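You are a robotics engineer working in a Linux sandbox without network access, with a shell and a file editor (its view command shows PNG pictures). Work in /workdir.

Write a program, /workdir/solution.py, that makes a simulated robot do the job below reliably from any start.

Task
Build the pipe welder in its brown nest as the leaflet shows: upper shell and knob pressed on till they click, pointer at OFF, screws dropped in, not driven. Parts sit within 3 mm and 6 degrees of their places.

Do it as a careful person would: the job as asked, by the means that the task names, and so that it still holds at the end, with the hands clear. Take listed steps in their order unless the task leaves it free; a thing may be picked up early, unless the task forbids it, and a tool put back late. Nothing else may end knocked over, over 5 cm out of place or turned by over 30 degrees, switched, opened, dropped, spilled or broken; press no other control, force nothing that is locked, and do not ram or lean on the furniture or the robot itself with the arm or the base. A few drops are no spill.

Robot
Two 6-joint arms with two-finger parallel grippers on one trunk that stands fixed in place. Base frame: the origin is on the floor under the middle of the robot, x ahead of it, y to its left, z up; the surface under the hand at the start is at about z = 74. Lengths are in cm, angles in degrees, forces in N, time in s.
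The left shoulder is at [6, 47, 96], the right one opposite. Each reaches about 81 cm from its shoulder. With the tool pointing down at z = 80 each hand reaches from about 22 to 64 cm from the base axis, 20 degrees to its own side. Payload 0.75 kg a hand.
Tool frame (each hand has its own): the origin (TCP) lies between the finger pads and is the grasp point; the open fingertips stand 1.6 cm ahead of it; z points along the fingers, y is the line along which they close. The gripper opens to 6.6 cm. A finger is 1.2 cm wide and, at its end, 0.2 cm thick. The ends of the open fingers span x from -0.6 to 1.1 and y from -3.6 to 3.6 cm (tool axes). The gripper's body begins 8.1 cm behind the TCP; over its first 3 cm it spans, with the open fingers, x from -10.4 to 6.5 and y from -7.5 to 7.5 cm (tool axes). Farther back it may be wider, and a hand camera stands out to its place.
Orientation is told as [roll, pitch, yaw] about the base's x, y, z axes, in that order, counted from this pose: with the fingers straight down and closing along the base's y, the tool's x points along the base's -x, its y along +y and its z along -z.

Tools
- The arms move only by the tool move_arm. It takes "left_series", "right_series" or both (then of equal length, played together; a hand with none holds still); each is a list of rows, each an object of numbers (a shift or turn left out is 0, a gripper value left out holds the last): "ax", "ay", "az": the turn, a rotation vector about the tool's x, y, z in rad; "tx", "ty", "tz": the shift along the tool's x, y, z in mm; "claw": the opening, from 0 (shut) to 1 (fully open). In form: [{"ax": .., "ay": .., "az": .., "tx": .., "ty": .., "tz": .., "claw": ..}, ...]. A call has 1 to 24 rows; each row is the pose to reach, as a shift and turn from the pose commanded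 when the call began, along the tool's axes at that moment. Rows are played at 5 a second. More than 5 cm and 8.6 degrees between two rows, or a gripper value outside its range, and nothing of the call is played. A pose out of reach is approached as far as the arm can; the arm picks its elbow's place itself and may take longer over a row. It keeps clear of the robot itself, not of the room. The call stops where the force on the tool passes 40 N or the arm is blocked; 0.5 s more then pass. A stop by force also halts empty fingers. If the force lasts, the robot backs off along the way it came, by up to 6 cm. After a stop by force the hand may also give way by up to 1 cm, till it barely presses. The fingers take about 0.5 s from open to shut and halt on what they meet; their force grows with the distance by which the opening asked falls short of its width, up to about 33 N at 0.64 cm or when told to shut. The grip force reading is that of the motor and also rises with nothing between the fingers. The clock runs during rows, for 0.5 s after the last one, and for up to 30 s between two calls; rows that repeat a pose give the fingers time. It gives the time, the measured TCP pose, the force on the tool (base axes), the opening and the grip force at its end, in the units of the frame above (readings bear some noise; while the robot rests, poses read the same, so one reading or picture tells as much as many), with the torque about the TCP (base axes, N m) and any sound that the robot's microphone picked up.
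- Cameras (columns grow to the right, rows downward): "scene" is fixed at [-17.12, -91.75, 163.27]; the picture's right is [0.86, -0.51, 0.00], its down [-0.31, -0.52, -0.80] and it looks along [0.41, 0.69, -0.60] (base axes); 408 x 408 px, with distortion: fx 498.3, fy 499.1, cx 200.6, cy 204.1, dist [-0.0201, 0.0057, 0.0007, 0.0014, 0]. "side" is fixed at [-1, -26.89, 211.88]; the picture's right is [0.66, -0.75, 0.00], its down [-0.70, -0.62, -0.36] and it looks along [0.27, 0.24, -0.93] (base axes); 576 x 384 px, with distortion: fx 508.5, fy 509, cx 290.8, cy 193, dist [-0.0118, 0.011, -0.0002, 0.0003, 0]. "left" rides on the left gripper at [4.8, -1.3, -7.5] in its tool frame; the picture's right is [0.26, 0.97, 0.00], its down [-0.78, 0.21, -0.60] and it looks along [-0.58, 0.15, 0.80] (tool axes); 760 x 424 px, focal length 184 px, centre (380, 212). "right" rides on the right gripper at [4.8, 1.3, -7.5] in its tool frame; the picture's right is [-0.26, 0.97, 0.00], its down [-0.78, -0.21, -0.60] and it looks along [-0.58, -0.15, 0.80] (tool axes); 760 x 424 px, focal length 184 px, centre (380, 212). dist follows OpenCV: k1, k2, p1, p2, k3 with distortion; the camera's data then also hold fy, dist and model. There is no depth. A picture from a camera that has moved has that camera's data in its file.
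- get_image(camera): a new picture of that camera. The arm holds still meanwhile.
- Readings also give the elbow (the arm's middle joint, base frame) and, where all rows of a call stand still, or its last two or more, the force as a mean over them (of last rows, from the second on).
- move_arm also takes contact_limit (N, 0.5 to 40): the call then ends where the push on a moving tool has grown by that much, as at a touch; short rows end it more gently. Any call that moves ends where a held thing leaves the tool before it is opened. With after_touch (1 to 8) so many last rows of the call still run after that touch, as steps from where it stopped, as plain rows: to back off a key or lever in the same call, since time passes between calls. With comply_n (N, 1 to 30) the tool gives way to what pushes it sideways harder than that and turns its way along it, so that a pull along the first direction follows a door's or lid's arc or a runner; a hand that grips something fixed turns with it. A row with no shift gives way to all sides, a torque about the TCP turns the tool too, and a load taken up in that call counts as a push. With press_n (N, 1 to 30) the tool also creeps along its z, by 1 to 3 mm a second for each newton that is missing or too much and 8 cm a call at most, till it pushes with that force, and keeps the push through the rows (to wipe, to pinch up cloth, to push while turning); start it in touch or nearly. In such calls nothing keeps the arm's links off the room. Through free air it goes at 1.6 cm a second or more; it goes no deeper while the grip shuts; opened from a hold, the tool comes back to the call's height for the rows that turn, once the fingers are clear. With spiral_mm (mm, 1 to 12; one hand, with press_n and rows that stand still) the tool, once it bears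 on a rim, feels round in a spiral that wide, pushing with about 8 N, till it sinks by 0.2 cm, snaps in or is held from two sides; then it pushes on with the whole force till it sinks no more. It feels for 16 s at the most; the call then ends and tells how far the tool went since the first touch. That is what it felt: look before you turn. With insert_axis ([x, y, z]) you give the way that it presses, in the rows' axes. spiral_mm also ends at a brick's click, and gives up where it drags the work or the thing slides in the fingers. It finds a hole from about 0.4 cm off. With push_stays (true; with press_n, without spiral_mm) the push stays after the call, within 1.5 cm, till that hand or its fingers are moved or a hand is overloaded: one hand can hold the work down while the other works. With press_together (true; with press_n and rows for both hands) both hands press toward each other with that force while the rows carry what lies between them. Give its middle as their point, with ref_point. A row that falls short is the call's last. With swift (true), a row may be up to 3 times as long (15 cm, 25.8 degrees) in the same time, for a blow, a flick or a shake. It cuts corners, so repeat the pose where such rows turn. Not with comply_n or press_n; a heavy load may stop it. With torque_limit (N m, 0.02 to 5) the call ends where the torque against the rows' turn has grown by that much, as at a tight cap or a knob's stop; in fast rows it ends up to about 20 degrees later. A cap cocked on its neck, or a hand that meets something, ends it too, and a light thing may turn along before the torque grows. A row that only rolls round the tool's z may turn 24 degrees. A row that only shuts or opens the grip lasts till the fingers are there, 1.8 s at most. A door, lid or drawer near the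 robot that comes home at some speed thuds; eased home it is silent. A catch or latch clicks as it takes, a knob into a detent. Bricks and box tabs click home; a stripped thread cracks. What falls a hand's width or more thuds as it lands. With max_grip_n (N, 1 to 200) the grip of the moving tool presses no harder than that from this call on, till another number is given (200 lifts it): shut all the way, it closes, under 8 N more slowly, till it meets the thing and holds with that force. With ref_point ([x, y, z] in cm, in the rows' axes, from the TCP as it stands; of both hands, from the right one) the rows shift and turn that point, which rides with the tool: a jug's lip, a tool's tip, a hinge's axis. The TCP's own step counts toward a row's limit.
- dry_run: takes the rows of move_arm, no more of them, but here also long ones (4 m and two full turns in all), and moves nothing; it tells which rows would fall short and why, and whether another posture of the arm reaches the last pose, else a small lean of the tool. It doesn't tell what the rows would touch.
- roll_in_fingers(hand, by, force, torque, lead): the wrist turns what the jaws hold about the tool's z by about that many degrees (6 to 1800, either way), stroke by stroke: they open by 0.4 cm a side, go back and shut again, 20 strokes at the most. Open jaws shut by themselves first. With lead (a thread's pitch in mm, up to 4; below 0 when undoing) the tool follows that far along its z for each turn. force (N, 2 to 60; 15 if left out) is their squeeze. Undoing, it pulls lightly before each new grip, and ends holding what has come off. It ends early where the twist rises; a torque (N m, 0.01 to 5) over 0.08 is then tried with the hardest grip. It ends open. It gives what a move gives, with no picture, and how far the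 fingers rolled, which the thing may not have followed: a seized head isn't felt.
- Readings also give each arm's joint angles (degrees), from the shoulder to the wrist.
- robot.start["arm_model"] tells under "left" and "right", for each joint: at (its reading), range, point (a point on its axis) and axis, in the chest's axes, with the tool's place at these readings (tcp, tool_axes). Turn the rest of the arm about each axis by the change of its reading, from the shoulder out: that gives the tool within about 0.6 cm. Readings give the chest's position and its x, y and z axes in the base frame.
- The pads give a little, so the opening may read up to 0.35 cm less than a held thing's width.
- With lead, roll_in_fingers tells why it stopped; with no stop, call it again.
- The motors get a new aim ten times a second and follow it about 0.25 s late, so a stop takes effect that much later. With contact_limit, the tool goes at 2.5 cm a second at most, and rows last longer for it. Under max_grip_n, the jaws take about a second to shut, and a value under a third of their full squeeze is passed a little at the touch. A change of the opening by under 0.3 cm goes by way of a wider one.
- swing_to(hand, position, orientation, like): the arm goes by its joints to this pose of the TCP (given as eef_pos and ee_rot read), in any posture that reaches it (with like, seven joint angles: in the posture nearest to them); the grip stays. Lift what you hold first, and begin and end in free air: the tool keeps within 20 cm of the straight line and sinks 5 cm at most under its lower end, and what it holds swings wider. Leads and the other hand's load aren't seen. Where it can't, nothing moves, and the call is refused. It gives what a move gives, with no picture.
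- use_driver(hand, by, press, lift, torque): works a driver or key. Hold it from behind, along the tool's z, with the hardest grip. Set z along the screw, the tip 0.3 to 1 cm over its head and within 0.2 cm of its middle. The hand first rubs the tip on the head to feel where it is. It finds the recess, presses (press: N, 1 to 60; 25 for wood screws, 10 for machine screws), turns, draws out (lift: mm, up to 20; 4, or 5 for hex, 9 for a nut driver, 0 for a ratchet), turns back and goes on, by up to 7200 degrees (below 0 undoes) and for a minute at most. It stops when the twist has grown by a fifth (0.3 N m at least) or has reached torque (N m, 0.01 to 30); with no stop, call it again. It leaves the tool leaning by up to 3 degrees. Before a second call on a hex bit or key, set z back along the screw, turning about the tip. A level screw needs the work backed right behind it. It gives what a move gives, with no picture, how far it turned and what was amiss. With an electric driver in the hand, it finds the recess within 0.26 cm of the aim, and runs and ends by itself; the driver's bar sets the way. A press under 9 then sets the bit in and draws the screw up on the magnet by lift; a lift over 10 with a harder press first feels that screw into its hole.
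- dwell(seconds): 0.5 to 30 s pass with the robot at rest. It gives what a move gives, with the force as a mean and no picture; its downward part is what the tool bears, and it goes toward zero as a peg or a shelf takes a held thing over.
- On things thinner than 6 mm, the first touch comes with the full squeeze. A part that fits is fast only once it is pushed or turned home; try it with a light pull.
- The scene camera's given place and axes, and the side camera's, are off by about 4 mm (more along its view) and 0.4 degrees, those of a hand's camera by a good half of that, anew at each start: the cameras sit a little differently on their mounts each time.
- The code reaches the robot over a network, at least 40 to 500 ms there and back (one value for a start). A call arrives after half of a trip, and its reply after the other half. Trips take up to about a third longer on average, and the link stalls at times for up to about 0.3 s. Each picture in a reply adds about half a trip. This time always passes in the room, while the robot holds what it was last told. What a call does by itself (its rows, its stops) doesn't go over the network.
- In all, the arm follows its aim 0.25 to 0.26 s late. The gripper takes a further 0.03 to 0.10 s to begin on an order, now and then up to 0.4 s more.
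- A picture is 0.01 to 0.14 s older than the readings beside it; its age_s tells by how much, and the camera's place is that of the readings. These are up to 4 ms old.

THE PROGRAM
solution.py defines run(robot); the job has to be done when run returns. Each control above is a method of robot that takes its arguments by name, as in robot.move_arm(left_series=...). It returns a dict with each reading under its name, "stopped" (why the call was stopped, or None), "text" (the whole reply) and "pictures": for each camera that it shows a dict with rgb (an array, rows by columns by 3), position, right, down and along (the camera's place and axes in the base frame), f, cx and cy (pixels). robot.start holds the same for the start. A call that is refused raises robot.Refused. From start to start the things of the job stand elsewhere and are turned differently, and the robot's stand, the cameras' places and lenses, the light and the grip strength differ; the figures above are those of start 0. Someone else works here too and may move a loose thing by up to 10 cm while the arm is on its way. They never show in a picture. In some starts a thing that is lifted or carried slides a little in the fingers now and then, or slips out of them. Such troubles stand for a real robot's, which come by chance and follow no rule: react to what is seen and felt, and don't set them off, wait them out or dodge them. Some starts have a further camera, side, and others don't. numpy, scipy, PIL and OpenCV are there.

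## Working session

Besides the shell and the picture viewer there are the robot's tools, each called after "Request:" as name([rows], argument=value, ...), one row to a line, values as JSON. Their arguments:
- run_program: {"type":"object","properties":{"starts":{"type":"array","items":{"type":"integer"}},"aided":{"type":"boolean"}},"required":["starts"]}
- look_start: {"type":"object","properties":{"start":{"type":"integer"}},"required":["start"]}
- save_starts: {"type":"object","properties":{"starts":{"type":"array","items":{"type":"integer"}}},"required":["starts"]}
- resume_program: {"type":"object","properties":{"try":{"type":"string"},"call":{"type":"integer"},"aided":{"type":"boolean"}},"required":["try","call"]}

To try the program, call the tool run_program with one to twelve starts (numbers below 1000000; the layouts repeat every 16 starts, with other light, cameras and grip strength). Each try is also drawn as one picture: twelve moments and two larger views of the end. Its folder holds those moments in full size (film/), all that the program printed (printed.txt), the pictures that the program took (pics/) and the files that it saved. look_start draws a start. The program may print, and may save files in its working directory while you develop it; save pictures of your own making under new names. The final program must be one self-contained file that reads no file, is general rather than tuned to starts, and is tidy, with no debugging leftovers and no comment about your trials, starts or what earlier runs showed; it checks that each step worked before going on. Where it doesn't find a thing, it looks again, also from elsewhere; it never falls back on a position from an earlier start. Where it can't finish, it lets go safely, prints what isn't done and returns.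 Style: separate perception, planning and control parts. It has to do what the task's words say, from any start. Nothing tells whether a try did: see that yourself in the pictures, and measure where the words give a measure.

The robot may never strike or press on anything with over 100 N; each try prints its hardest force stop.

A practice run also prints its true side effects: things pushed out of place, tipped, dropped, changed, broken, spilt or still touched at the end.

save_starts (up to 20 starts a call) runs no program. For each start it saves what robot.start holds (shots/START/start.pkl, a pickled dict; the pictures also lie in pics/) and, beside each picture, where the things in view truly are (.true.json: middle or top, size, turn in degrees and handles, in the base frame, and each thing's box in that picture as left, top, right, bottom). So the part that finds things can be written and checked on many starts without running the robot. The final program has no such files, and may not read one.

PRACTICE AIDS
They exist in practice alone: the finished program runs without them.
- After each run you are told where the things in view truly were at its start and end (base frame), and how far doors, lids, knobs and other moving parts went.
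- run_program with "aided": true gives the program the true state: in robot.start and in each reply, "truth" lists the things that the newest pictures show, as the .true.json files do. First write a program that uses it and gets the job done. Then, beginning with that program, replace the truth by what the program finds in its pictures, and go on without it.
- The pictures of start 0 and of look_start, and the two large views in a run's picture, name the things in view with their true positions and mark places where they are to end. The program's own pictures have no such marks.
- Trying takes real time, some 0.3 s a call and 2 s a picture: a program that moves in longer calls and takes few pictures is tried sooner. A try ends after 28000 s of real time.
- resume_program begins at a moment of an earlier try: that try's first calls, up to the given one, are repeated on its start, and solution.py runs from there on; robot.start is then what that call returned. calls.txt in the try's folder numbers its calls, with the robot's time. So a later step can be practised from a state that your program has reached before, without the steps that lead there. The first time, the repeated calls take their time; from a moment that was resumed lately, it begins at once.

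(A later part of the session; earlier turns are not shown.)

```bash
cd /workdir; sed -n 1,500p /tmp/b.py
```

```text
"""Assembles the pipe welder in its nest, following the leaflet's thirteen steps.

Lengths are in cm and angles in degrees. Poses are 4 x 4 matrices. The file has five parts:
geometry, the shapes of the things, perception, arm control, and planning with the job itself.
"""
import itertools
import re

import cv2
import numpy as np
from scipy.optimize import linear_sum_assignment, linprog
from scipy.spatial.transform import Rotation

cv2.setNumThreads(1)

# ======================================================================================
# Geometry
# ======================================================================================

UP = np.array([0.0, 0.0, 1.0])


def pose(position=(0, 0, 0), rotation=None):
    matrix = np.eye(4)
    matrix[:3, 3] = position
    if rotation is not None:
        matrix[:3, :3] = rotation
    return matrix


def spin(vector):
    """The rotation matrix of a rotation vector in radians."""
    return cv2.Rodrigues(np.asarray(vector, float))[0]


def spin_vector(rotation):
    """The rotation vector, in radians, of a rotation matrix."""
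    return Rotation.from_matrix(rotation[:3, :3]).as_rotvec()


def turn(axis, degrees):
    """The pose that turns about the axis 'x', 'y' or 'z', or about a given direction."""
    direction = np.eye(3)["xyz".index(axis)] if isinstance(axis, str) else unit(axis)
    return pose(rotation=spin(direction * np.radians(degrees)))


def flat_pose(x, y, z, yaw=0.0):
    return pose((x, y, z)) @ turn("z", yaw)


def inverse(matrix):
    rotation = matrix[:3, :3].T
    return pose(-rotation @ matrix[:3, 3], rotation)


def apply(matrix, points):
    return np.asarray(points, float) @ matrix[:3, :3].T + matrix[:3, 3]


def unit(vectors):
    vectors = np.asarray(vectors, float)
    return vectors / np.maximum(np.linalg.norm(vectors, axis=-1, keepdims=True), 1e-12)


def length(vector):
    return float(np.linalg.norm(vector))


def nearest_rotation(matrix):
    left, _, right = np.linalg.svd(matrix)
    return left @ right


def angle_between(first, second):
    """The angle of the turn from one pose to another."""
    cosine = (np.trace(first[:3, :3].T @ second[:3, :3]) - 1) / 2
    return float(np.degrees(np.arccos(np.clip(cosine, -1, 1))))


def yaw_of(matrix):
    return float(np.degrees(np.arctan2(matrix[1, 0] - matrix[0, 1], matrix[0, 0] + matrix[1, 1])))


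def lean_of(matrix):
    """The angle between a pose's z axis and the vertical."""
    return float(np.degrees(np.arccos(np.clip(matrix[2, 2], -1, 1))))


def wrap(degrees, period=360.0):
    return (degrees + period / 2) % period - period / 2


def nudged(matrix, step):
    """A pose shifted by step[:3] and turned about its own origin by step[3:] (outer axes)."""
    return pose(matrix[:3, 3] + step[:3], spin(step[3:]) @ matrix[:3, :3])


def difference(first, second):
    """The step that nudges the first pose into the second."""
    return np.r_[second[:3, 3] - first[:3, 3], spin_vector(second[:3, :3] @ first[:3, :3].T)]


def shifted(matrix, shift):
    return pose(matrix[:3, 3] + shift, matrix[:3, :3])


def blend(first, second, share):
    return nudged(first, difference(first, second) * share)


def circle(x, y, radius, count=16):
    angles = np.arange(count) * 2 * np.pi / count
    return np.c_[x + radius * np.cos(angles), y + radius * np.sin(angles)]


def rectangle(x0, x1, y0, y1, corner=0.0):
    if not corner:
        return np.array([[x0, y0], [x1, y0], [x1, y1], [x0, y1]], float)
    centres = rectangle(x0 + corner, x1 - corner, y0 + corner, y1 - corner)
    angles = np.radians(180 + 90 * np.arange(4)[:, None] + np.linspace(0, 90, 4))
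    return (centres[:, None] + corner * np.stack([np.cos(angles), np.sin(angles)], -1)).reshape(-1, 2)


def cross2(a, b):
    return a[..., 0] * b[..., 1] - a[..., 1] * b[..., 0]


def inset(outline, distance):
    """A counter-clockwise outline moved inward by a distance."""
    ahead = unit(np.roll(outline, -1, 0) - outline)[:, ::-1] * [-1, 1]
    behind = np.roll(ahead, 1, 0)
    return outline + distance * (ahead + behind) / (1 + np.sum(ahead * behind, 1))[:, None]


def convex_pieces(outline):
    """Splits a counter-clockwise outline into triangles and convex quadrilaterals (as indices)."""
    left = list(range(len(outline)))
    pieces = []
    while len(left) > 2:
        for size, first in itertools.product((4, 3), range(len(left))):
            ear = [left[(first + k) % len(left)] for k in range(min(size, len(left)))]
            corners = outline[ear]
            sides = np.roll(corners, -1, 0) - corners
            others = outline[[k for k in left if k not in ear]]
            if (cross2(sides, np.roll(sides, -1, 0)) > -1e-9).all() and \
                    not (cross2(sides, others[:, None] - corners) > -1e-9).all(1).any():
                break
        pieces.append(ear + ear[-1:] * (4 - len(ear)))
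        left = [k for k in left if k not in ear[1:-1]]
    return pieces


class Solid:
    """Coloured flat faces, and the lines on them that may show as edges in a picture."""

    def __init__(self, faces, colours, lines):
        self.faces = np.asarray(faces, float).reshape(-1, 4, 3)
        self.colours = np.broadcast_to(np.asarray(colours, float), (len(self.faces), 3))
        self.lines = np.asarray(lines, float).reshape(-1, 2, 3)
        self.normals = unit(np.cross(self.faces[:, 2] - self.faces[:, 0], self.faces[:, 3] - self.faces[:, 1]))

    def __add__(self, other):
        return join([self, other])

    def moved(self, matrix):
        return Solid(apply(matrix, self.faces), self.colours, apply(matrix, self.lines))

    def at(self, x=0.0, y=0.0, z=0.0):
        return self.moved(pose((x, y, z)))

    def corners(self):
        return self.faces.reshape(-1, 3)

    def main_colours(self):
        """The colours that take up much of the faces."""
        areas = np.linalg.norm(np.cross(*(self.faces[:, 2:] - self.faces[:, :2]).swapaxes(0, 1)), axis=1)
        return [colour for colour in sorted(set(map(tuple, self.colours)))
                if areas[(self.colours == colour).all(1)].sum() > 0.025 * areas.sum()]

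    def skin(self, spacing):
        """Points all over the faces, about one for each cube of a given size."""
        points = []
        for face in self.faces:
            u, v = (np.linspace(0, 1, int(2 * length(face[k] - face[0]) / spacing) + 2) for k in (1, 3))
            u, v = u[:, None, None], v[:, None]
            points.append(((face[0] * (1 - u) + face[1] * u) * (1 - v) + (face[3] * (1 - u) + face[2] * u) * v).reshape(-1, 3))
        points = np.concatenate([self.corners()] + points)
        return points[np.unique(np.rint(points / spacing), axis=0, return_index=True)[1]]


def join(solids):
    return Solid(np.concatenate([s.faces for s in solids]), np.concatenate([s.colours for s in solids]),
                 np.concatenate([s.lines for s in solids]))


def loft(layers, colour, caps=True):
    """The solid through a stack of (outline, height) layers, listed from its foot up its outside."""
    rings = np.array([np.c_[outline, np.broadcast_to(z, len(outline))] for outline, z in layers])
    ahead = np.roll(rings, -1, 1)
    faces = [np.stack([rings[:-1], ahead[:-1], ahead[1:], rings[1:]], 2).reshape(-1, 4, 3)]
    lines = [np.stack([rings, ahead], 2).reshape(-1, 2, 3), np.stack([rings[:-1], rings[1:]], 2).reshape(-1, 2, 3)]
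    if caps:
        pieces = np.array(convex_pieces(rings[-1, :, :2]))
        faces += [rings[-1][pieces], rings[0][pieces[:, ::-1]]]
    return Solid(np.concatenate(faces), colour, np.concatenate(lines))


def prism(outline, z0, z1, colour):
    return loft([(outline, z0), (outline, z1)], colour)


def block(x0, x1, y0, y1, z0, z1, colour, corner=0.0):
    return prism(rectangle(x0, x1, y0, y1, corner), z0, z1, colour)


def lathe(profile, colour, count=16):
    """The round solid with a profile of (radius, height) points."""
    return loft([(circle(0, 0, radius, count), z) for radius, z in profile], colour)


def fence(outer, inner, z0, z1, colour):
    return loft([(outer, z0), (outer, z1), (inner, z1), (inner, z0)], colour, caps=False)


def decal(outline, z, colour):
    ring = np.c_[outline, np.full(len(outline), z + 0.004)]
    return Solid(ring[np.array(convex_pieces(outline))], colour, np.stack([ring, np.roll(ring, -1, 0)], 1))


# ======================================================================================
# Shapes: the fingers, the work station and the parts
# ======================================================================================

BLACK, DARK, WHITE, GREY = (35, 35, 37), (46, 46, 47), (245, 244, 240), (185, 186, 184)
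BROWN, BENCH, STEEL = (142, 99, 79), (140, 160, 144), (195, 195, 195)
YELLOW, RED, GREEN = (248, 208, 35), (185, 65, 66), (65, 155, 90)
ORANGE, BLUE, BRASS = (230, 148, 70), (82, 122, 195), (192, 165, 92)

TIP_Z = 1.6
TIP_X = 0.35
FINGER_TAPER = 0.102
FINGER_SIDE = np.array([
    (-0.13, 1.585, 0.2), (-2.66, -5.35, 2.3), (-2.6, -7.05, 2.73), (1.87, -7.05, 2.73), (1.92, -5.92, 2.69),
    (2.384, -5.675, 2.69), (2.663, -5.291, 2.69), (2.73, -4.82, 2.69), (2.567, -4.374, 2.69), (2.15, -3.93, 2.6),
    (1.86, -3.53, 2.48), (0.84, 1.605, 0.2)])


def fingers(gap):
    """Both fingers in the tool's frame. They taper, so that their tips stand closest together."""
    side, outer = FINGER_SIDE[:, :2], gap / 2 + FINGER_SIDE[:, 2]
    inner = gap / 2 + FINGER_TAPER * (TIP_Z - side[:, 1])
    pair = loft([(side, -outer), (side, -inner)], BLACK) + loft([(side, inner), (side, outer)], BLACK)
    return pair.moved(turn("x", 90))


BENCH_Z = 74.0
BENCH_NEAR_EDGE = 17.3
BENCH_EDGE = -19.0
NEST = (-17.5, 17.5, -7.5, 7.5, 1.0)
RACK = (-10.5, 10.5, 11.7, 15.32, 0.4)
TRAY = (21.0, 40.0, 0.5, 17.52, 0.6)
REST = (-40.0, -21.0, 0.5, 7.52, 0.6)
PINS = [(3.41, 5.97), (9.81, 4.95), (11.01, 0.51), (5.98, -3.2), (0.76, -3.2), (3.5, -5.92)]


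def plate(bounds, colour, screw_colour):
    x0, x1, y0, y1, top = bounds
    edge = rectangle(x0, x1, y0, y1)
    layers = [(0.14, 0), (0.042, 0.042), (0, 0.14), (0, top - 0.14), (0.042, top - 0.042), (0.14, top)]
    heads = [decal(circle(x, y, 0.4, 10), top + 0.05, screw_colour)
             for x in (x0 + 0.8, x1 - 0.8) for y in (y0 + 0.8, y1 - 0.8)]
    return join([loft([(inset(edge, depth), z) for depth, z in layers], colour)] + heads)


def station_shape():
    """The fixed plates. Their frame lies on the bench under the nest: x along it, y toward the rack."""
    pin = lathe([(0.4, 1.0), (0.4, 1.78), (0.23, 2.11)], GREY, 10)
    holder = lathe([(0.6, 0.6), (0.6, 1.5)], (205, 205, 202), 12)
    return join([plate(NEST, BROWN, STEEL), plate(RACK, BROWN, STEEL), plate(REST, BROWN, STEEL),
                 plate(TRAY, (217, 220, 218), (130, 130, 130)),
                 decal(rectangle(-4.52, -0.98, 0.79, 4.83), 1.07, WHITE),
                 block(-12.5, -10.5, 1.61, 4.0, 1.0, 2.05, WHITE), block(-36.7, -34.7, 2.8, 5.2, 0.6, 1.63, WHITE),
                 block(-8.25, 8.25, 12.82, 14.23, 0.4, 1.68, BROWN),
                 block(34.75, 35.25, 12.44, 15.96, 0.6, 1.36, (170, 170, 170))]
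                + [pin.at(x, y) for x, y in PINS] + [holder.at(x, 3.5) for x in (23.6, 28.2)])


STATION = station_shape()
PLATES = join([block(*bounds[:4], 0, bounds[4], colour) for bounds, colour in (
    (NEST, BROWN), (RACK, BROWN), (REST, BROWN), (TRAY, (217, 220, 218)))])
BENCH_TOP = join([decal(rectangle(x0, x1, -19.8, 50), -0.01, colour) for x0, x1, colour in (
    (-70, 43, BENCH), (43, 43.8, (60, 50, 40)), (43.8, 50, (179, 159, 124)))])
LEAFLET_SLOPE = 63.5
LEAFLET = block(-21, 21, 0, 29.7, -0.3, 0, WHITE).moved(turn("x", LEAFLET_SLOPE))
LEAFLET_ROOM = join([block(-21.7, 21.7, 0.48 * z - 0.7, 20, z, z + 1, WHITE) for z in range(28)])

SHELL_EDGE = np.array([(-7.04, 5.55), (-7.04, -4.62), (-6.64, -5.39), (-2.78, -5.51), (-2.65, -0.56), (-2.1, 0.45),
                       (-1.24, 0.98), (6.29, 0.97), (6.94, 1.25), (6.97, 3.66), (5.82, 4.42), (-1.8, 4.55),
                       (-2.64, 5.47)])
NOTCHES = {0: (1, 4.11, 1.51), 8: (1, 1.69, 3.28), 10: (0, 4.15, 2.56)}
SCREW_HOLES = [(-4.735, 4.935), (-5.17, 0.16), (-6.26, -4.875), (-3.362, -4.995), (5.24, 3.445)]
FLOOR = 0.3
PLAIN_TOP = (-3.8, 2.7, 3.8)
LABEL = decal(rectangle(-0.72, 3.86, 1.05, 2.63), 1.92, (95, 93, 90))


def shell_wall(layers, notch_z):
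    """A shell's wall through (inset, height) layers; its notches reach from the rim to notch_z."""
    points, notched = [], []
    for number, (start, end) in enumerate(zip(SHELL_EDGE, np.roll(SHELL_EDGE, -1, 0))):
        points.append(start)
        notched.append([False])
        if number in NOTCHES:
            axis, *marks = NOTCHES[number]
            points += [start + (end - start) * (mark - start[axis]) / (end[axis] - start[axis]) for mark in marks]
            notched += [[False, True], [True, False]]
    repeats, cut = [len(marks) for marks in notched], np.concatenate(notched)
    return loft([(np.repeat(inset(np.array(points), depth), repeats, 0), np.where(cut & rim, notch_z, z))
                 for depth, z, rim in layers], YELLOW, caps=False)


def lower_shell_shape():
    top, hole = 1.89, (70, 45, 15)
    wall = shell_wall([(0.83, 0, False), (0.25, 0.25, False), (0, 0.83, False), (0, top, True), (0.24, top, True),
                       (0.24, 0.83, False), (0.42, 0.42, False), (0.83, FLOOR, False)], 1.2)
    boss = lathe([(0.365, FLOOR), (0.365, 1.86)], YELLOW, 12) + decal(circle(0, 0, 0.085, 6), 1.86, hole)
    sockets = [join([lathe([(0.485, FLOOR), (0.485, 0.79)], YELLOW), decal(circle(0, 0, 0.485), 0.79, colour),
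                     decal(circle(0, 0, 0.3, 12), 0.794, YELLOW), decal(circle(0, 0, 0.24, 12), 0.798, hole)]
                    ).at(-3.92, y) for y, colour in ((2.15, RED), (3.48, GREEN))]
    pockets = [fence(rectangle(*box), inset(rectangle(*box), 0.14), FLOOR, z, YELLOW) for box, z in (
        ((-6.13, -3.78, -3.95, -0.6), 1.09), ((-1.62, 0.34, 1.42, 3.98), 1.0), ((0.62, 1.78, 1.62, 3.78), 1.0))]
    ribs = [block(2.46, 4.24, 3.34, 3.64, FLOOR, 1.2, YELLOW), block(5.84, 6.14, 1.6, 3.39, FLOOR, 1.2, YELLOW)]
    post = prism(np.array([(-0.395, -1.84), (0.395, -1.84), (0.395, -1.1), (0.14, -1.1), (0.14, -1.63),
                           (-0.14, -1.63), (-0.14, -1.1), (-0.395, -1.1)]), FLOOR, 1.49, YELLOW)
    posts = [post.moved(flat_pose(-5.98, 2.81, 0, yaw)) for yaw in (0, 180)]
    return join([wall, decal(inset(SHELL_EDGE, 0.83), FLOOR - 0.004, YELLOW)] + sockets + pockets + ribs + posts
                + [boss.at(x, y) for x, y in SCREW_HOLES])


def upper_shell_shape():
    top, radius, hole = 1.91, 0.79, (60, 35, 12)
    rounding = [(inset(SHELL_EDGE, radius * (1 - np.cos(angle))), top - radius * (1 - np.sin(angle)))
                for angle in np.radians([0, 30, 60, 90])]
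    return join([shell_wall([(0, 0, True), (0, top - radius, False)], 0.62), loft(rounding, YELLOW, caps=False),
                 decal(inset(SHELL_EDGE, radius), top - 0.004, YELLOW), LABEL,
                 decal(circle(-4.955, -2.78, 0.37, 12), top, hole)]
                + [decal(circle(*SCREW_HOLES[number], 0.185, 10), top, hole) for number in (1, 4)]
                + [lathe([(0.362, 1.2), (0.362, top + 0.01)], YELLOW, 12).at(*SCREW_HOLES[number])
                   for number in (0, 2, 3)])


def heater_shape():
    half = [(1.6, 2.59), (-3.22, 2.59), (-8.0, 1.29), (-8.49, 0.69)]
    flange = prism(rectangle(-3.48, -0.05, -2.68, 2.68, 0.44), 6.48, 7.53, DARK).moved(turn("y", 90))
    return join([prism(np.array(half + [(x, -y) for x, y in half[::-1]]), 1.0, 2.56, STEEL), flange,
                 block(1.6, 6.48, -2.69, 2.69, 0, 3.48, (115, 142, 162)),
                 block(7.17, 7.84, -1.59, 1.59, 3.36, 3.51, STEEL),
                 block(7.53, 8.28, -1.2, 1.2, 1.1, 2.6, DARK), block(8.28, 8.53, -1.66, 1.66, 0.6, 2.99, DARK)]
                + [decal(circle(x, 0, 0.453, 12), 2.56, (65, 68, 67)) for x in (-7.31, -4.11, -0.72)]
                + [decal(rectangle(x - 0.076, x + 0.076, -1.48, 1.48), 3.48, (65, 85, 100)) for x in (4.1, 5.1, 6.1)])


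def thermostat_shape():
    return join([block(-0.99, 0.99, -1.48, 1.48, 0, 0.26, STEEL), block(-0.95, 0.95, -1.43, 0.25, 0.26, 1.45, STEEL),
                 lathe([(0.3, 1.45), (0.3, 4.03), (0.2, 4.2)], BRASS, 12).at(0, -0.49),
                 lathe([(0.51, 0.26), (0.51, 1.39)], WHITE, 12).at(0, 0.915)]
                + [block(-0.92, 0.92, 0.66, 1.17, z - 0.04, z, (195, 140, 102)) for z in (0.68, 1.08)])


def necked_shape(back):
    """The body, neck and flange that the rocker switch and the mains inlet share."""
    return join([block(0, 0.85, -0.94, 0.94, 0, 1.29, DARK), block(0.85, 1.25, -0.757, 0.757, 0, 1.29, DARK),
                 block(1.25, 1.48, -1.036, 1.036, 0, 1.5, DARK)]).at(back)


def inlet_shape():
    rings = [decal(circle(-0.7, y, radius, 12), 0.75 + 0.004 * layer, colour).moved(turn("y", 90))
             for y in (-0.404, 0.404)
             for layer, (radius, colour) in enumerate([(0.358, (130, 130, 130)), (0.248, DARK), (0.117, BRASS)])]
    return join([necked_shape(-0.73)] + rings)


def capacitor_shape():
    end = decal(rectangle(-0.2, 0.2, -0.61, 0.61), 0.98, (62, 92, 162))
    return join([block(-0.38, 0.38, -0.88, 0.88, -0.98, 0.98, BLUE), end, end.moved(turn("x", 180))]).at(0, 0, 0.98)


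def indicator_shape(colour):
    return lathe([(0.12, 0), (0.21, 0.17), (0.21, 0.55), (0.333, 0.55), (0.333, 0.73), (0.21, 0.73), (0.21, 2.72),
                  (0.12, 2.89)], colour, 12)


SHAPES = {
    "lower shell": lower_shell_shape(),
    "red indicator": indicator_shape(RED),
    "green indicator": indicator_shape(GREEN),
    "lamp keeper": join([block(-0.6, 0.6, -1.3, 1.3, 0, 1.19, DARK, 0.21)]
                        + [decal(circle(0, y, 0.267, 12), 1.19, (18, 18, 18)) for y in (-0.67, 0.67)]),
    "mica shield": block(-0.094, 0.094, -1.58, 1.58, 0, 2.79, (198, 182, 140)),
    "dial thermostat": thermostat_shape(),
    "shaft bush": fence(circle(0, 0, 0.7, 20), circle(0, 0, 0.335, 20), 0, 1.19, ORANGE),
    "terminal block": join([block(-0.786, 0.786, -1.09, 1.09, 0, 1.98, WHITE)]
                           + [decal(circle(x, y, 0.234, 10), 1.98, BRASS) for x in (-0.4, 0.4) for y in (-0.55, 0.55)]),
    "blue capacitor": capacitor_shape(),
    "rocker switch": necked_shape(-0.9) + block(0.58, 0.92, -0.74, 0.74, 0.27, 1.21, RED),
    "mains inlet": inlet_shape(),
    "heater unit": heater_shape(),
    "upper shell": upper_shell_shape(),
    "pointer knob": join([lathe([(1.3, 0), (1.3, 0.86), (1.22, 1.0)], DARK, 24),
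                          block(-1.125, 1.125, -0.282, 0.282, 1.0, 1.6, DARK),
                          decal(rectangle(0.22, 1.1, -0.108, 0.108), 1.6, WHITE)]),
    "screw": lathe([(0.15, 0), (0.15, 2.5), (0.275, 2.5), (0.275, 2.62), (0.17, 2.72)], STEEL, 10),
}


class Kind:
    """What the leaflet says of a part, and how it can be held.

    seat: its place in the lower shell's frame. entry: the height over the seat at which it begins to go in.
    turns: how many turns about its axis look alike. grips: the fingertips' middle, the direction in which
    they close (a yaw) and the width between them. spare: grips that serve only to set it down elsewhere.
    bite: where a grip's point lies from the fingertips, in the tool's axes. flips: whether both its ends are alike.
    home: its stand in the station's frame, if it has one. nose: the point that has to find the way in.
    slant: how far a part without a chamfer is tipped, so that one edge goes in first.
    drop: how far over its seat it may be let go. buttons: the points at which it is pressed till it clicks.
    crown: the point at which it is pressed if it sticks on the way down. weight: what the hand feels of it, in N.
    sure: the height over the seat at which it is surely in.
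    """

    def __init__(self, shape, seat, entry, turns, grips, spare=(), home=None, nose=(0, 0, 0), slant=0.0, drop=0.0,
                 buttons=(), crown=None, bite=(0, 0, 0), flips=False, weight=0.0, sure=None):
        self.shape, self.seat, self.entry, self.turns = SHAPES[shape], flat_pose(*seat), entry, turns
        self.grips, self.spare, self.slant, self.drop, self.buttons = grips, list(spare), slant, drop, buttons
        self.crown, self.bite, self.flips, self.weight = crown, np.array(bite, float), flips, weight
        self.home, self.nose = None if home is None else flat_pose(*home), np.array(nose, float)
        self.low, self.high = self.shape.corners().min(0), self.shape.corners().max(0)
        self.middle = (self.low + self.high) / 2
        self.radius = length(self.high - self.low) / 2
        self.footprint = 0.6 * np.sort(self.high - self.low)[1:].prod()
        self.big, self.screw, self.stem = self.radius > 4, shape == "screw", shape.endswith("indicator")
        self.sure, self.stands = sure or entry - 0.35, home is None
        self.skin = self.shape.skin(0.5 if self.big else 0.2)
        self.colours = self.shape.main_colours()

    def alike(self, flipped=False):
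        """The turns after which the part looks the same; if flipped, also those that swap its ends."""
        turns = [turn("z", 360 * k / self.turns) for k in range(self.turns)]
        flip = pose(self.middle) @ turn("x", 180) @ pose(-self.middle)
        return turns + [flip @ other for other in turns if flipped and self.flips]

    def offset(self, place, other):
        """How a pose of the part lies from another: sideways, upward, and turned."""
        shift = apply(place, self.middle) - apply(other, self.middle)
        return length(shift[:2]), shift[2], min(angle_between(place @ alike, other) for alike in self.alike(True))

    def sides(self):
        """The ways in which the part can lie, upright first, each with how many turns then look alike."""
        if self.big:
            return [(pose(), 1)]
        yaws = {1: (0, 90, 180, 270), 2: (0, 90)}.get(self.turns, (0,))
        return ([(pose(), self.turns)] + [(turn("x", 90) @ turn("z", yaw), 1) for yaw in yaws]
                + [(turn("x", 180), self.turns)] * (not self.flips))


ROUND = 24
SHELL_IN_NEST = flat_pose(8.245, 0.0, 1.04)
STEM_GRIP = [((0, 0, 1.95), 0, 0.42)]
KINDS = {
    "lower shell": Kind("lower shell", (0, 0, 0), 0.9, 1,
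                        [((-0.2, 2.74, 1.0), 90, 3.55), ((-4.86, -1.6, 1.0), 0, 4.37)]),
    "red indicator": Kind("red indicator", (-3.92, 2.15, 0), 0.79, ROUND, STEM_GRIP, home=(28.2, 3.5, 0.8), drop=0.2),
    "green indicator": Kind("green indicator", (-3.92, 3.48, 0), 0.79, ROUND, STEM_GRIP, home=(23.6, 3.5, 0.8), drop=0.2),
    "lamp keeper": Kind("lamp keeper", (-3.92, 2.815, 0.83, 3), 2.0, 2, [((0, 0, 0.45), 0, 1.2)],
                        [((0, 0, 0.5), 90, 2.6)], drop=0.4),
    "mica shield": Kind("mica shield", (-5.98, 2.81, FLOOR), 1.12, 2, [((0, 0, 1.9), 0, 0.19)],
                        [((0, 0, 1.6), 90, 3.16)], home=(34.95, 14.2, 0.6), slant=2.5, drop=0.1, flips=True),
    "dial thermostat": Kind("dial thermostat", (-4.955, -2.275, FLOOR), 0.76, 1, [((0, -0.5, 0.95), 0, 1.9)],
                            [((0, -0.49, 2.6), yaw, 0.6) for yaw in range(0, 180, 30)], slant=2.5),
    "shaft bush": Kind("shaft bush", (-4.955, -2.765, 1.8), 2.65, ROUND, [((0, 0, 0.45), 0, 1.4)], drop=1.2,
                       flips=True),
    "terminal block": Kind("terminal block", (-0.64, 2.7, FLOOR), 0.65, 2,
                           [((0, 0, 1.05), 0, 1.58), ((0, 0, 1.5), 90, 2.18)], slant=3, crown=(0, 0, 1.98)),
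    "blue capacitor": Kind("blue capacitor", (1.2, 2.7, FLOOR), 0.67, 2,
                           [((0, 0, 1.3), 90, 1.76), ((0, 0, 1.45), 0, 0.76)], slant=4, flips=True,
                           crown=(0, 0, 1.96)),
    "rocker switch": Kind("rocker switch", (3.42, 4.22, 1.2, 90), 0.66, 1,
                          [((-0.5, 0, 0.8), 90, 1.88), ((-0.15, 0, 0.8), 0, 1.82)], crown=(0.1, 0, 1.29)),
    "mains inlet": Kind("mains inlet", (6.5, 2.485, 1.2), 0.66, 1,
                        [((0.01, 0, 0.6), 0, 1.48), ((-0.36, 0, 0.8), 90, 1.88)], crown=(0.2, 0, 1.29)),
    "heater unit": Kind("heater unit", (-15.07, 2.78, 0.03), 1.26, 1, [((2.6, 0, 1.7), 90, 5.38)], nose=(8.4, 0, 0.6),
                        crown=(5.7, 0, 3.48), weight=2.0, sure=0.24),
    "upper shell": Kind("upper shell", (0, 0, 1.89), 0.8, 1,
                        [((-0.3, 2.74, 0.45), 90, 3.55), ((-4.86, -1.6, 0.45), 0, 4.37)], nose=(-2.5, 0.5, 0), drop=0.05,
                        buttons=[(-3.3, 1.8, 1.91), (0.5, 3.2, 1.91), (-4.9, -1.0, 1.91), (-5.2, 3.0, 1.91)]),
    "pointer knob": Kind("pointer knob", (-4.955, -2.775, 3.85), 0.65, 1, [((0, 0, 1.1), 90, 0.56)]
                         + [((0, 0, 0.35), yaw, 2.6) for yaw in (0, 45, 90, 135)], buttons=[(0, 0, 1.6)]),
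}
KINDS.update({"screw %d" % (number + 1): Kind("screw", hole + (1.86,), 1.95, ROUND, [((0, 0, 2.56), 0, 0.55)],
                                              [((0, 0, 1.1), 0, 0.3), ((0, 0, 0.5), 0, 0.3)],
                                              home=(3.5 * (number - 2), 13.52, 0.4), drop=0.7, bite=(-0.25, 0, -0.55))
```

```bash
cd /workdir; sed -n 501,960p /tmp/b.py
```

```text
              for number, hole in enumerate(SCREW_HOLES)})


# ======================================================================================
# Perception: pictures, and fitting shapes to them
# ======================================================================================


class View:
    """A picture and the pose of its camera (x to the right, y down, z along the view)."""

    def __init__(self, picture, camera=None):
        self.rgb = picture["rgb"]
        self.focal = np.array([picture["f"], picture.get("fy", picture["f"])], float)
        self.centre = np.array([picture["cx"], picture["cy"]], float) - PIXEL_ORIGIN
        axes = nearest_rotation(np.array([picture["right"], picture["down"], picture["along"]]).T)
        self.camera = pose(picture["position"], axes) if camera is None else camera
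        self.size = np.array(self.rgb.shape[1::-1])
        self.hidden = np.zeros(self.rgb.shape[:2], np.uint8)
        self._smooth = None

    @property
    def eye(self):
        return self.camera[:3, 3]

    def local(self, points):
        return (np.asarray(points, float) - self.eye) @ self.camera[:3, :3]

    def project(self, points):
        local = self.local(points)
        return local[..., :2] / np.maximum(local[..., 2:], 0.3) * self.focal + self.centre

    def pixels(self):
        return np.stack(np.meshgrid(*map(np.arange, self.size)), -1)

    def rays(self, pixels):
        """Directions through pixels, scaled to unit depth."""
        flat = (np.asarray(pixels, float) - self.centre) / self.focal
        return flat @ self.camera[:3, :2].T + self.camera[:3, 2]

    def mask(self, solid, margin):
        """The pixels that a solid takes up, and a margin of pixels round them."""
        mask = np.zeros_like(self.hidden)
        for face in np.clip(self.project(solid.faces), -4000, 4000):
            cv2.fillConvexPoly(mask, np.rint(face * 8).astype(np.int32), 1, cv2.LINE_8, 3)
        return cv2.dilate(mask, np.ones((2 * margin + 1, 2 * margin + 1), np.uint8))

    def cover(self, solid, margin):
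        self.hidden = self.hidden | self.mask(solid, margin)

    def on_level(self, pixels, z):
        rays = self.rays(pixels)
        return self.eye + rays * ((z - self.eye[2]) / np.minimum(rays[..., 2], -1e-3))[..., None]

    def usable(self, pixels, margin=2):
        """Which pixels lie in the picture and aren't covered by the fingers."""
        inside = ((pixels >= margin) & (pixels <= self.size - 1 - margin)).all(-1)
        whole = np.clip(np.rint(pixels), 0, self.size - 1).astype(int)
        return inside & (self.hidden[whole[..., 1], whole[..., 0]] == 0)

    def colours(self, pixels):
        if self._smooth is None:
            self._smooth = cv2.GaussianBlur(self.rgb * np.uint16(256), (0, 0), 0.6)
        flat = pixels.reshape(-1, 2).astype(np.float32)
        padded = np.zeros((-(-max(len(flat), 1) // 256) * 256, 2), np.float32)
        padded[:len(flat)] = flat
        found = cv2.remap(self._smooth, padded.reshape(-1, 256, 2), None, cv2.INTER_LINEAR,
                          borderMode=cv2.BORDER_REPLICATE)
        return found.reshape(-1, 3)[:len(flat)].reshape(pixels.shape[:-1] + (3,)) / 256


PIXEL_ORIGIN = 0.5


def cast(solid, eye, rays):
    """For each ray from the eye, the first face of a solid that it meets (or -1) and how far along."""
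    corners = solid.faces - eye
    levels = np.einsum("fk,fk->f", corners[:, 0], solid.normals)
    front = np.flatnonzero(levels < -1e-9)
    faces, depths = np.full(len(rays), -1), np.full(len(rays), np.inf)
    if not len(front) or not len(rays):
        return faces, depths
    corners = corners[front]
    walls = np.cross(np.roll(corners, -1, 1), corners).astype(np.float32)
    rays32 = rays.astype(np.float32)
    inside = rays32 @ walls[:, 0].T >= 0
    for side in (1, 2, 3):
        inside &= rays32 @ walls[:, side].T >= 0
    ray, face = np.nonzero(inside)
    face = front[face]
    depth = levels[face] / np.minimum(np.einsum("nk,nk->n", rays[ray], solid.normals[face]), -1e-9)
    order = np.argsort(-depth)
    faces[ray[order]], depths[ray[order]] = face[order], depth[order]
    return faces, depths


def shaded(solid, faces):
    """The colours of faces as lit from above."""
    return solid.colours[faces] * (0.55 + 0.45 * solid.normals[faces, 2:])


def sample_lines(view, lines, spacing):
    """Evenly spaced points on the lines in a picture: each one's line, its share of that, and its normal."""
    local = view.local(lines)
    low, high = -view.centre / view.focal, (view.size - view.centre) / view.focal
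    margins = np.concatenate([local[..., :2] - low * local[..., 2:], high * local[..., 2:] - local[..., :2],
                              local[..., 2:] - 1.0], 2)
    crossings = margins[:, 0] / (margins[:, 0] - margins[:, 1] + 1e-12)
    shares = np.c_[np.where(margins[:, 0] < 0, crossings, 0).max(1), np.where(margins[:, 1] < 0, crossings, 1).min(1)]
    seen = (shares[:, 1] > shares[:, 0]) & (margins.max(1) > 0).all(1)
    ends = lines[:, :1] + (lines[:, 1:] - lines[:, :1]) * np.clip(shares, 0, 1)[..., None]
    pixels, depths = view.project(ends), view.local(ends)[..., 2]
    spans = np.linalg.norm(pixels[:, 1] - pixels[:, 0], axis=1) * seen / spacing
    marks = np.r_[0, np.cumsum(spans)]
    stops = np.arange(0.5, marks[-1])
    line = np.searchsorted(marks, stops) - 1
    edge = 0.1 / (1 + spans[line])
    along = np.clip((stops - marks[line]) / spans[line], edge, 1 - edge)
    along = along * depths[line, 0] / (along * depths[line, 0] + (1 - along) * depths[line, 1])
    normals = unit(pixels[line, 1] - pixels[line, 0])[:, ::-1] * [1, -1]
    return line, shares[line, 0] + along * (shares[line, 1] - shares[line, 0]), normals


class Outline:
    """Points on the edges of a solid that show in a view, with the contrast expected across each."""

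    def __init__(self, view, solid, place, others=None, spacing=3.0, rim_only=False):
        lines = apply(place, solid.lines)
        line, share, normals = sample_lines(view, lines, spacing)
        points = lines[line, 0] + (lines[line, 1] - lines[line, 0]) * share[:, None]
        pixels = view.project(points)
        keep = view.usable(pixels)
        normals, points, pixels = normals[keep], points[keep], pixels[keep]

        world = solid.moved(place) if others is None else solid.moved(place) + others
        sides = pixels + np.array([-0.03, 0.03])[:, None, None] * normals
        faces, depths = (a.reshape(2, -1) for a in cast(world, view.eye, view.rays(sides.reshape(-1, 2))))
        depth = view.local(points)[:, 2]
        own = (faces >= 0) & (faces < len(solid.faces)) & (np.abs(depths - depth) < 0.06 + 0.002 * depth)
        depths = np.minimum(depths, 1e3)
        step = np.abs(depths[0] - depths[1]) > 0.12
        crease = np.einsum("nk,nk->n", *world.normals[faces]) < 0.8
        painted = np.abs(world.colours[faces[0]] - world.colours[faces[1]]).max(1) > 1
        keep = own.any(0) & (depths.min(0) > depth - 0.06 - 0.002 * depth) & (step | crease | painted)
        if rim_only:
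            keep &= (faces < 0).any(0)
        shades = shaded(world, faces) * np.where(step & ~painted & (depths > depths[::-1]), 0.8, 1.0)[..., None]

        self.points = apply(inverse(place), points[keep])
        self.normals = normals[keep]
        self.shades = shades[:, keep]
        self.open = faces[:, keep] < 0
        self.marks = (own.all(0) & ~step & ~crease)[keep]

    def __len__(self):
        return len(self.points)

    def slopes(self, view, place, offsets):
        """How strongly the picture changes as expected across each point, at offsets along its normal."""
        pixels = view.project(apply(place, self.points))
        along = self.normals[:, ::-1] * [1, -1]
        grid = pixels[:, None] + self.normals[:, None] * np.r_[offsets[0] - 0.5, offsets + 0.5][:, None]
        profile = sum(view.colours(grid + k * along[:, None]) for k in (-1, 0, 1)) / 3
        change = np.diff(profile, axis=1)
        contrast = self.shades[1] - self.shades[0]
        known = ~self.open.any(0) & (np.linalg.norm(contrast, axis=1) > 8)
        directed = np.einsum("nok,nk->no", change, unit(contrast))
        plain = np.linalg.norm(change, axis=2)
        slopes = np.where(known[:, None], np.maximum(directed, 0.3 * plain), plain)
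        usable = view.usable(grid, 0)
        return pixels, slopes * (usable[:, 1:] & usable[:, :-1])

    def matches(self, view, place, reach):
        """Up to three edges in the picture near each point: their places along its normal, and strengths."""
        offsets = np.arange(-reach - 1.0, reach + 1.5)
        pixels, slopes = self.slopes(view, place, offsets)
        before, middle, after = slopes[:, :-2], slopes[:, 1:-1], slopes[:, 2:]
        peaks = np.where((middle >= before) & (middle > after) & (before > 0) & (after > 0), middle, 0)
        finer = offsets[1:-1] + 0.5 * (after - before) / np.maximum(2 * middle - before - after, 1e-6)
        best = np.argsort(-peaks, axis=1)[:, :3]
        strengths = np.take_along_axis(peaks, best, 1)
        places = np.clip(np.take_along_axis(finer, best, 1), -reach - 1, reach + 1)
        return np.einsum("nk,nk->n", pixels, self.normals)[:, None] + places, strengths


def pick_matches(levels, places, strengths, tolerance):
    """For each point, the miss to its likeliest edge and the weight that this deserves."""
    misses = places - levels[:, None]
    worth = strengths ** 2 / (strengths ** 2 + WEAK_EDGE ** 2)
    worth = worth * np.sqrt(strengths / np.maximum(strengths.max(1, keepdims=True), 1e-6))
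    weights = worth / (1 + (misses / tolerance) ** 2) ** 2
    best = weights.argmax(1)[:, None]
    return np.take_along_axis(misses, best, 1)[:, 0], np.take_along_axis(weights, best, 1)[:, 0]


WEAK_EDGE = 7.0
EDGE_NOISE = 2.5


def level_gradients(view, points, normals, pivot):
    """How the pixels of points move along their normals when their body is nudged about a pivot."""
    local = view.local(points)
    scaled = normals * view.focal / local[:, 2:]
    by_shift = np.c_[scaled, -np.einsum("nk,nk->n", scaled, local[:, :2] / local[:, 2:])] @ view.camera[:3, :3].T
    return np.c_[by_shift, np.cross(points - pivot, by_shift)]


def belief(shift, turning, axes=None):
    """The information matrix of a pose known to within a shift and a turn (one value or three each)."""
    spreads = np.r_[np.broadcast_to(shift, 3), np.radians(np.broadcast_to(turning, 3))]
    frame = np.kron(np.eye(2), np.eye(3) if axes is None else axes[:3, :3])
    return frame @ np.diag(spreads ** -2.0) @ frame.T


def carried(information, lever):
    """The information about a nudge, restated for a pivot that lies a lever away from the old one."""
    carry = np.eye(6)
    carry[:3, 3:] = np.cross(np.eye(3), lever)
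    return carry.T @ information @ carry


class Fit:
    """A solid's pose as fitted to some views.

    support is the share of its edges that the pictures bear out. In credit, marks on its faces count as a bonus.
    """

    def __init__(self, views, solid, start, prior, others=None, reaches=(5, 3, 2), spacing=3.0, expected=None,
                 rim_only=False):
        expected = start if expected is None else expected
        self.place, self.information, self.support, self.credit, self.count = start, prior, 0.0, 0.0, 0
        for number, reach in enumerate(reaches):
            if number == 0 or reaches[number - 1] > 3:
                self.outlines = [(view, Outline(view, solid, self.place, others, spacing, rim_only)) for view in views]
            seen = [(view, outline) + outline.matches(view, self.place, reach)
                    for view, outline in self.outlines if len(outline) > 5]
            if not seen:
                return
            for tolerance in np.geomspace(reach, max(0.8, reach / 3), 5):
                misses, weights, gradients = map(np.concatenate, zip(*[self._pulls(*item, tolerance) for item in seen]))
                weighted = gradients.T * weights / EDGE_NOISE ** 2
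                self.information = weighted @ gradients + prior
                pull = weighted @ misses + prior @ difference(self.place, expected)
                self.place = nudged(self.place, np.linalg.solve(self.information, pull))
        self.weights, self.support, self.count = weights, float(weights.mean()), len(weights)
        marks = np.concatenate([outline.marks for _, outline, _, _ in seen])
        self.credit = float(np.sum(np.where(marks, 0.5 * (weights - 0.2), weights)) / max(np.sum(~marks), 6))

    def _pulls(self, view, outline, places, strengths, tolerance):
        points = apply(self.place, outline.points)
        levels = np.einsum("nk,nk->n", view.project(points), outline.normals)
        return pick_matches(levels, places, strengths, tolerance) + (
            level_gradients(view, points, outline.normals, self.place[:3, 3]),)


def slide(view, solid, place, reach, others=None, spacing=4.0):
    """Shifts a pose across the view, by up to reach pixels, to where its edges match the picture best."""
    outline = Outline(view, solid, place, others, spacing)
    if len(outline) < 6:
        return place, 0.0
    span = int(reach * 1.42) + 2
    _, slopes = outline.slopes(view, place, np.arange(-span, span + 0.5))
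    worth = slopes ** 2 / (slopes ** 2 + (2 * WEAK_EDGE) ** 2)
    worth = cv2.blur(cv2.dilate(worth.astype(np.float32), np.ones((1, 3))), (3, 1))
    steps = np.arange(-reach, reach + 0.5, 1.5)
    shifts = np.stack(np.meshgrid(steps, steps), -1).reshape(-1, 2)
    columns = np.rint(outline.normals @ shifts.T).astype(int) + span
    scores = np.take_along_axis(worth, columns, 1).mean(0)
    middle = apply(place, outline.points).mean(0)
    pixel = view.project(middle)
    old, new = unit(view.rays(np.array([pixel, pixel + shifts[scores.argmax()]])))
    return shifted(place, (new - old) * length(middle - view.eye)), float(scores.max())


class Relief:
    """The height and the colour of everything on the bench, on a grid in the station's frame."""

    CELL = 0.1
    CORNER = np.array([-62.0, -32.0])
    SIZE = (1240, 760)

    def __init__(self, station, solids):
        self.station, self.to_station = station, inverse(station)
        solid = join(solids).moved(self.to_station)
        self.tops, self.colours = np.r_[0, solid.faces[..., 2].max(1).clip(0)], np.r_[[(0, 0, 0)], solid.colours]
        self.faces = np.zeros(self.SIZE[::-1], np.uint16)
        cells = np.rint((solid.faces[..., :2] - self.CORNER) / self.CELL * 8).astype(np.int32)
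        for face in np.argsort(self.tops[1:]):
            cv2.fillConvexPoly(self.faces, cells[face], int(face + 1), cv2.LINE_8, 3)
        self.heights = self.tops.astype(np.float32)[self.faces]
        self._grown = {}

    def picture(self, view):
        """The colours that a view should show (black where they aren't known), and where it shows side walls."""
        lens = np.array([[view.focal[0], 0, view.centre[0]], [0, view.focal[1], view.centre[1]], [0, 0, 1]])
        seen, levels = np.zeros(view.hidden.shape, np.uint16), np.zeros(view.hidden.shape, np.float32)
        for level in np.arange(0, min(self.tops.max(), 6.0), 0.2):
            plane = np.c_[self.station[:3, :2] * self.CELL, apply(self.station, np.r_[self.CORNER, level]) - view.eye]
            faces = cv2.warpPerspective(self.faces, lens @ view.camera[:3, :3].T @ plane, tuple(map(int, view.size)),
                                        flags=cv2.INTER_NEAREST)
            hit = (self.tops > level - 0.05)[faces]
            seen[hit], levels[hit] = faces[hit], level
        seen[view.rays(view.pixels())[..., 2] > -0.2] = 0
        return self.colours.astype(np.float32)[seen], self.tops[seen] > levels + 0.18

    def height(self, points, margin):
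        """The greatest height within a margin round each point, and the points' own heights."""
        if margin not in self._grown:
            size = 2 * int(round(margin / self.CELL)) + 1
            disc = cv2.getStructuringElement(cv2.MORPH_ELLIPSE if margin < 1 else cv2.MORPH_RECT, (size, size))
            self._grown[margin] = cv2.dilate(self.heights, disc)
        local = apply(self.to_station, points)
        cells = np.clip(np.rint((local[:, :2] - self.CORNER) / self.CELL).astype(int), 0, np.array(self.SIZE) - 1)
        return self._grown[margin][cells[:, 1], cells[:, 0]], local[:, 2]

    def room(self, points, margin):
        """How far some points could sink before one of them met something."""
        below, own = self.height(points, margin)
        return float((own - below).min())


def settle(kind, place, ground, bias=(0, 0, 0)):
    """The pose in which a part comes to rest on the ground: flat, or tipped over a step.

    bias shifts its centre of weight.
    """
    for step in range(3):
        points, centre = apply(place, kind.skin), apply(place, kind.middle)
        below, own = ground.height(points, 0.0)
        if np.ptp(below) < 0.1 and step == 0:
            return shifted(place, (below - own).max() * UP)
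        near = below - own > (below - own).max() - 1.2
        levers = (points[near] - centre - bias)[:, :2]
        limit = 0.1 if kind.big else 0.22
        lift, *slope = linprog([1, 0, 0], -np.c_[np.ones(len(levers)), levers], (own - below)[near],
                               bounds=[(None, None), (-limit, limit), (-limit, limit)]).x
        pivot = centre + bias
        place = pose(pivot + lift * UP, spin([slope[1], -slope[0], 0])) @ pose(-pivot) @ place
        if length(slope) < 0.03:
            break
    return place


class Scene:
    """Where the station and the parts are, as far as that is known."""

    def __init__(self, station):
        self.station = station
        self.leaflet = station @ flat_pose(-2, 18, 0)
        self.places = {name: station @ kind.home for name, kind in KINDS.items() if kind.home is not None}
        self.seated = []

    def shell(self):
        return self.places["lower shell"] if "lower shell" in self.seated else self.station @ SHELL_IN_NEST

    def seat(self, name):
        return (self.station @ SHELL_IN_NEST if name == "lower shell" else self.shell()) @ KINDS[name].seat

    def seat_part(self, name, place=None):
        """Notes a part as seated. If its place was measured, all that is built moves with it."""
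        self.places[name] = self.seat(name)
        self.seated += [] if name in self.seated else [name]
        if place is not None:
            self.places.update({other: place @ inverse(KINDS[name].seat) @ KINDS[other].seat for other in self.seated})

    def loose(self):
        """The parts that lie about, or whose places aren't known."""
        return [name for name, kind in KINDS.items() if name not in self.seated and not self.at_home(name)]

    def at_home(self, name, slack=0.6):
        home = KINDS[name].home
        if home is None or name not in self.places:
            return False
        return length((self.station @ home - self.places[name])[:3, 3]) < slack

    def in_seat(self, name):
        """Whether a part sits in its seat. One with a catch rests a little high until it is pressed."""
        kind = KINDS[name]
        aside, lift, turned = kind.offset(self.places[name], self.seat(name))
        return aside < 0.28 and lift < (0.45 if kind.buttons else 0.28) and turned < (6 if kind.big else 9)

    def over_seat(self, name):
        """Whether a part has gone part of the way into its seat."""
        aside, lift, turned = KINDS[name].offset(self.places[name], self.seat(name))
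        return aside < 0.45 and lift < 1.6 and turned < (13 if KINDS[name].big else 22)

    def stands(self, name):
        """The poses in which something holds a part: its seat, and its holder if it has one."""
        return [self.seat(name)] + ([] if KINDS[name].home is None else [self.station @ KINDS[name].home])

    def middle(self, name):
        return apply(self.places[name], KINDS[name].middle)

    def solids(self, without=(), near=None, radius=12.0):
        return [KINDS[name].shape.moved(place) for name, place in self.places.items() if name not in without
                and (near is None or length(self.middle(name) - near) < radius + KINDS[name].radius)]

    def backdrop(self, without=(), near=None, radius=6.0):
        """What may stand before or behind a part."""
        return join([(BENCH_TOP + STATION).moved(self.station)] + self.solids(without, near, radius))

    def relief(self, without=()):
        return Relief(self.station, [STATION.moved(self.station), LEAFLET_ROOM.moved(self.leaflet)]
                      + self.solids(without))


def find_station(pictures):
    """The station's pose, roughly, from the brown plates in some pictures, and how well they match (0 to 1)."""
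    cell, corner = 0.5, np.array([-10.0, -100.0])
    grid = np.stack(np.meshgrid(np.arange(240), np.arange(400)), -1) * cell + corner
    points = np.concatenate([grid, np.full(grid.shape[:2] + (1,), BENCH_Z + 0.8)], 2)
    total, count = 0.0, 1e-3
    for view in map(View, pictures):
        pixels = view.project(points)
        colours, seen = view.colours(pixels), view.usable(pixels) & (view.local(points)[..., 2] > 1)
        seen &= colours.max(2) > 45
        redness = (colours[..., 0] - colours[..., 1]) / (colours.sum(2) + 20)
        total, count = total + seen * np.clip((redness - 0.09) / 0.05, -1, 1), count + seen
    brown = (total / count).astype(np.float32)
    best = (-1.0, None)
    for yaw in np.arange(-120, -59, 1.5):
        local = apply(turn("z", -yaw), points[:201, :121] - points[100, 60])
        inside, near = (np.any([(local[..., 0] > x0 - rim) & (local[..., 0] < x1 + rim) & (local[..., 1] > y0 - rim)
                                & (local[..., 1] < y1 + rim) for x0, x1, y0, y1, _ in (NEST, RACK, REST)], 0)
                        for rim in (0.0, 3.0))
        pattern = inside / inside.sum() - (near & ~inside) / (near & ~inside).sum()
        _, score, _, (column, row) = cv2.minMaxLoc(cv2.matchTemplate(brown, pattern.astype(np.float32), cv2.TM_CCORR))
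        best = max(best, (score / 2, flat_pose(*grid[row + 100, column + 60], BENCH_Z, yaw)), key=lambda item: item[0])
    return best[::-1]


def find_leaflet(views, station):
    """The pose of the leaflet behind the station, from its bright rim in some views."""
    rim = [((x, 0.3), (x, -0.9)) for x in np.linspace(-19, 19, 12)]
    rim += [((side * 20.6, y), (side * 22.0, y)) for side in (-1, 1) for y in (1, 3, 5, 8)]
    rim = apply(turn("x", LEAFLET_SLOPE), np.concatenate([rim, np.zeros((len(rim), 2, 1))], 2))

    def best(xs, ys, yaws):
        places = np.array([station @ flat_pose(x, y, 0, yaw) for x, y, yaw in itertools.product(xs, ys, yaws)])
        points = np.einsum("pij,nkj->pnki", places[:, :3, :3], rim) + places[:, None, None, :3, 3]
        total, count = 0.0, 1.0
        for view in views:
            pixels = view.project(points)
            seen = (view.usable(pixels) & (view.local(points)[..., 2] > 3)).all(2)
            levels = np.log(view.colours(pixels).min(3) + 20)
            total, count = total + seen * np.clip(4 * (levels[..., 0] - levels[..., 1]), -1, 1), count + seen
        return inverse(station) @ places[(total / count).mean(1).argmax()]

    rough = best(np.arange(-14, 8.1, 1.1), np.arange(17, 30, 0.8), np.arange(-21, 22, 3))
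    steps = np.linspace(-1, 1, 7)
    return station @ best(rough[0, 3] + 1.2 * steps, rough[1, 3] + 0.9 * steps, yaw_of(rough) + 3 * steps)


def mismatch(rgb, colour, dimmest, brightest, palest, tolerance):
    """How badly pixels fit a colour, from 0 to 1, when that may show dimmer, brighter or paler."""
    colour = np.asarray(colour, np.float32)
    level, own_level = rgb.mean(-1), colour.mean(-1) + 1e-3
    tint, own_tint = rgb - level[..., None], colour - own_level[..., None]
    strength = np.einsum("...k,...k->...", own_tint, own_tint) + 1e-3
    light = np.clip(level / own_level, dimmest, brightest)
```

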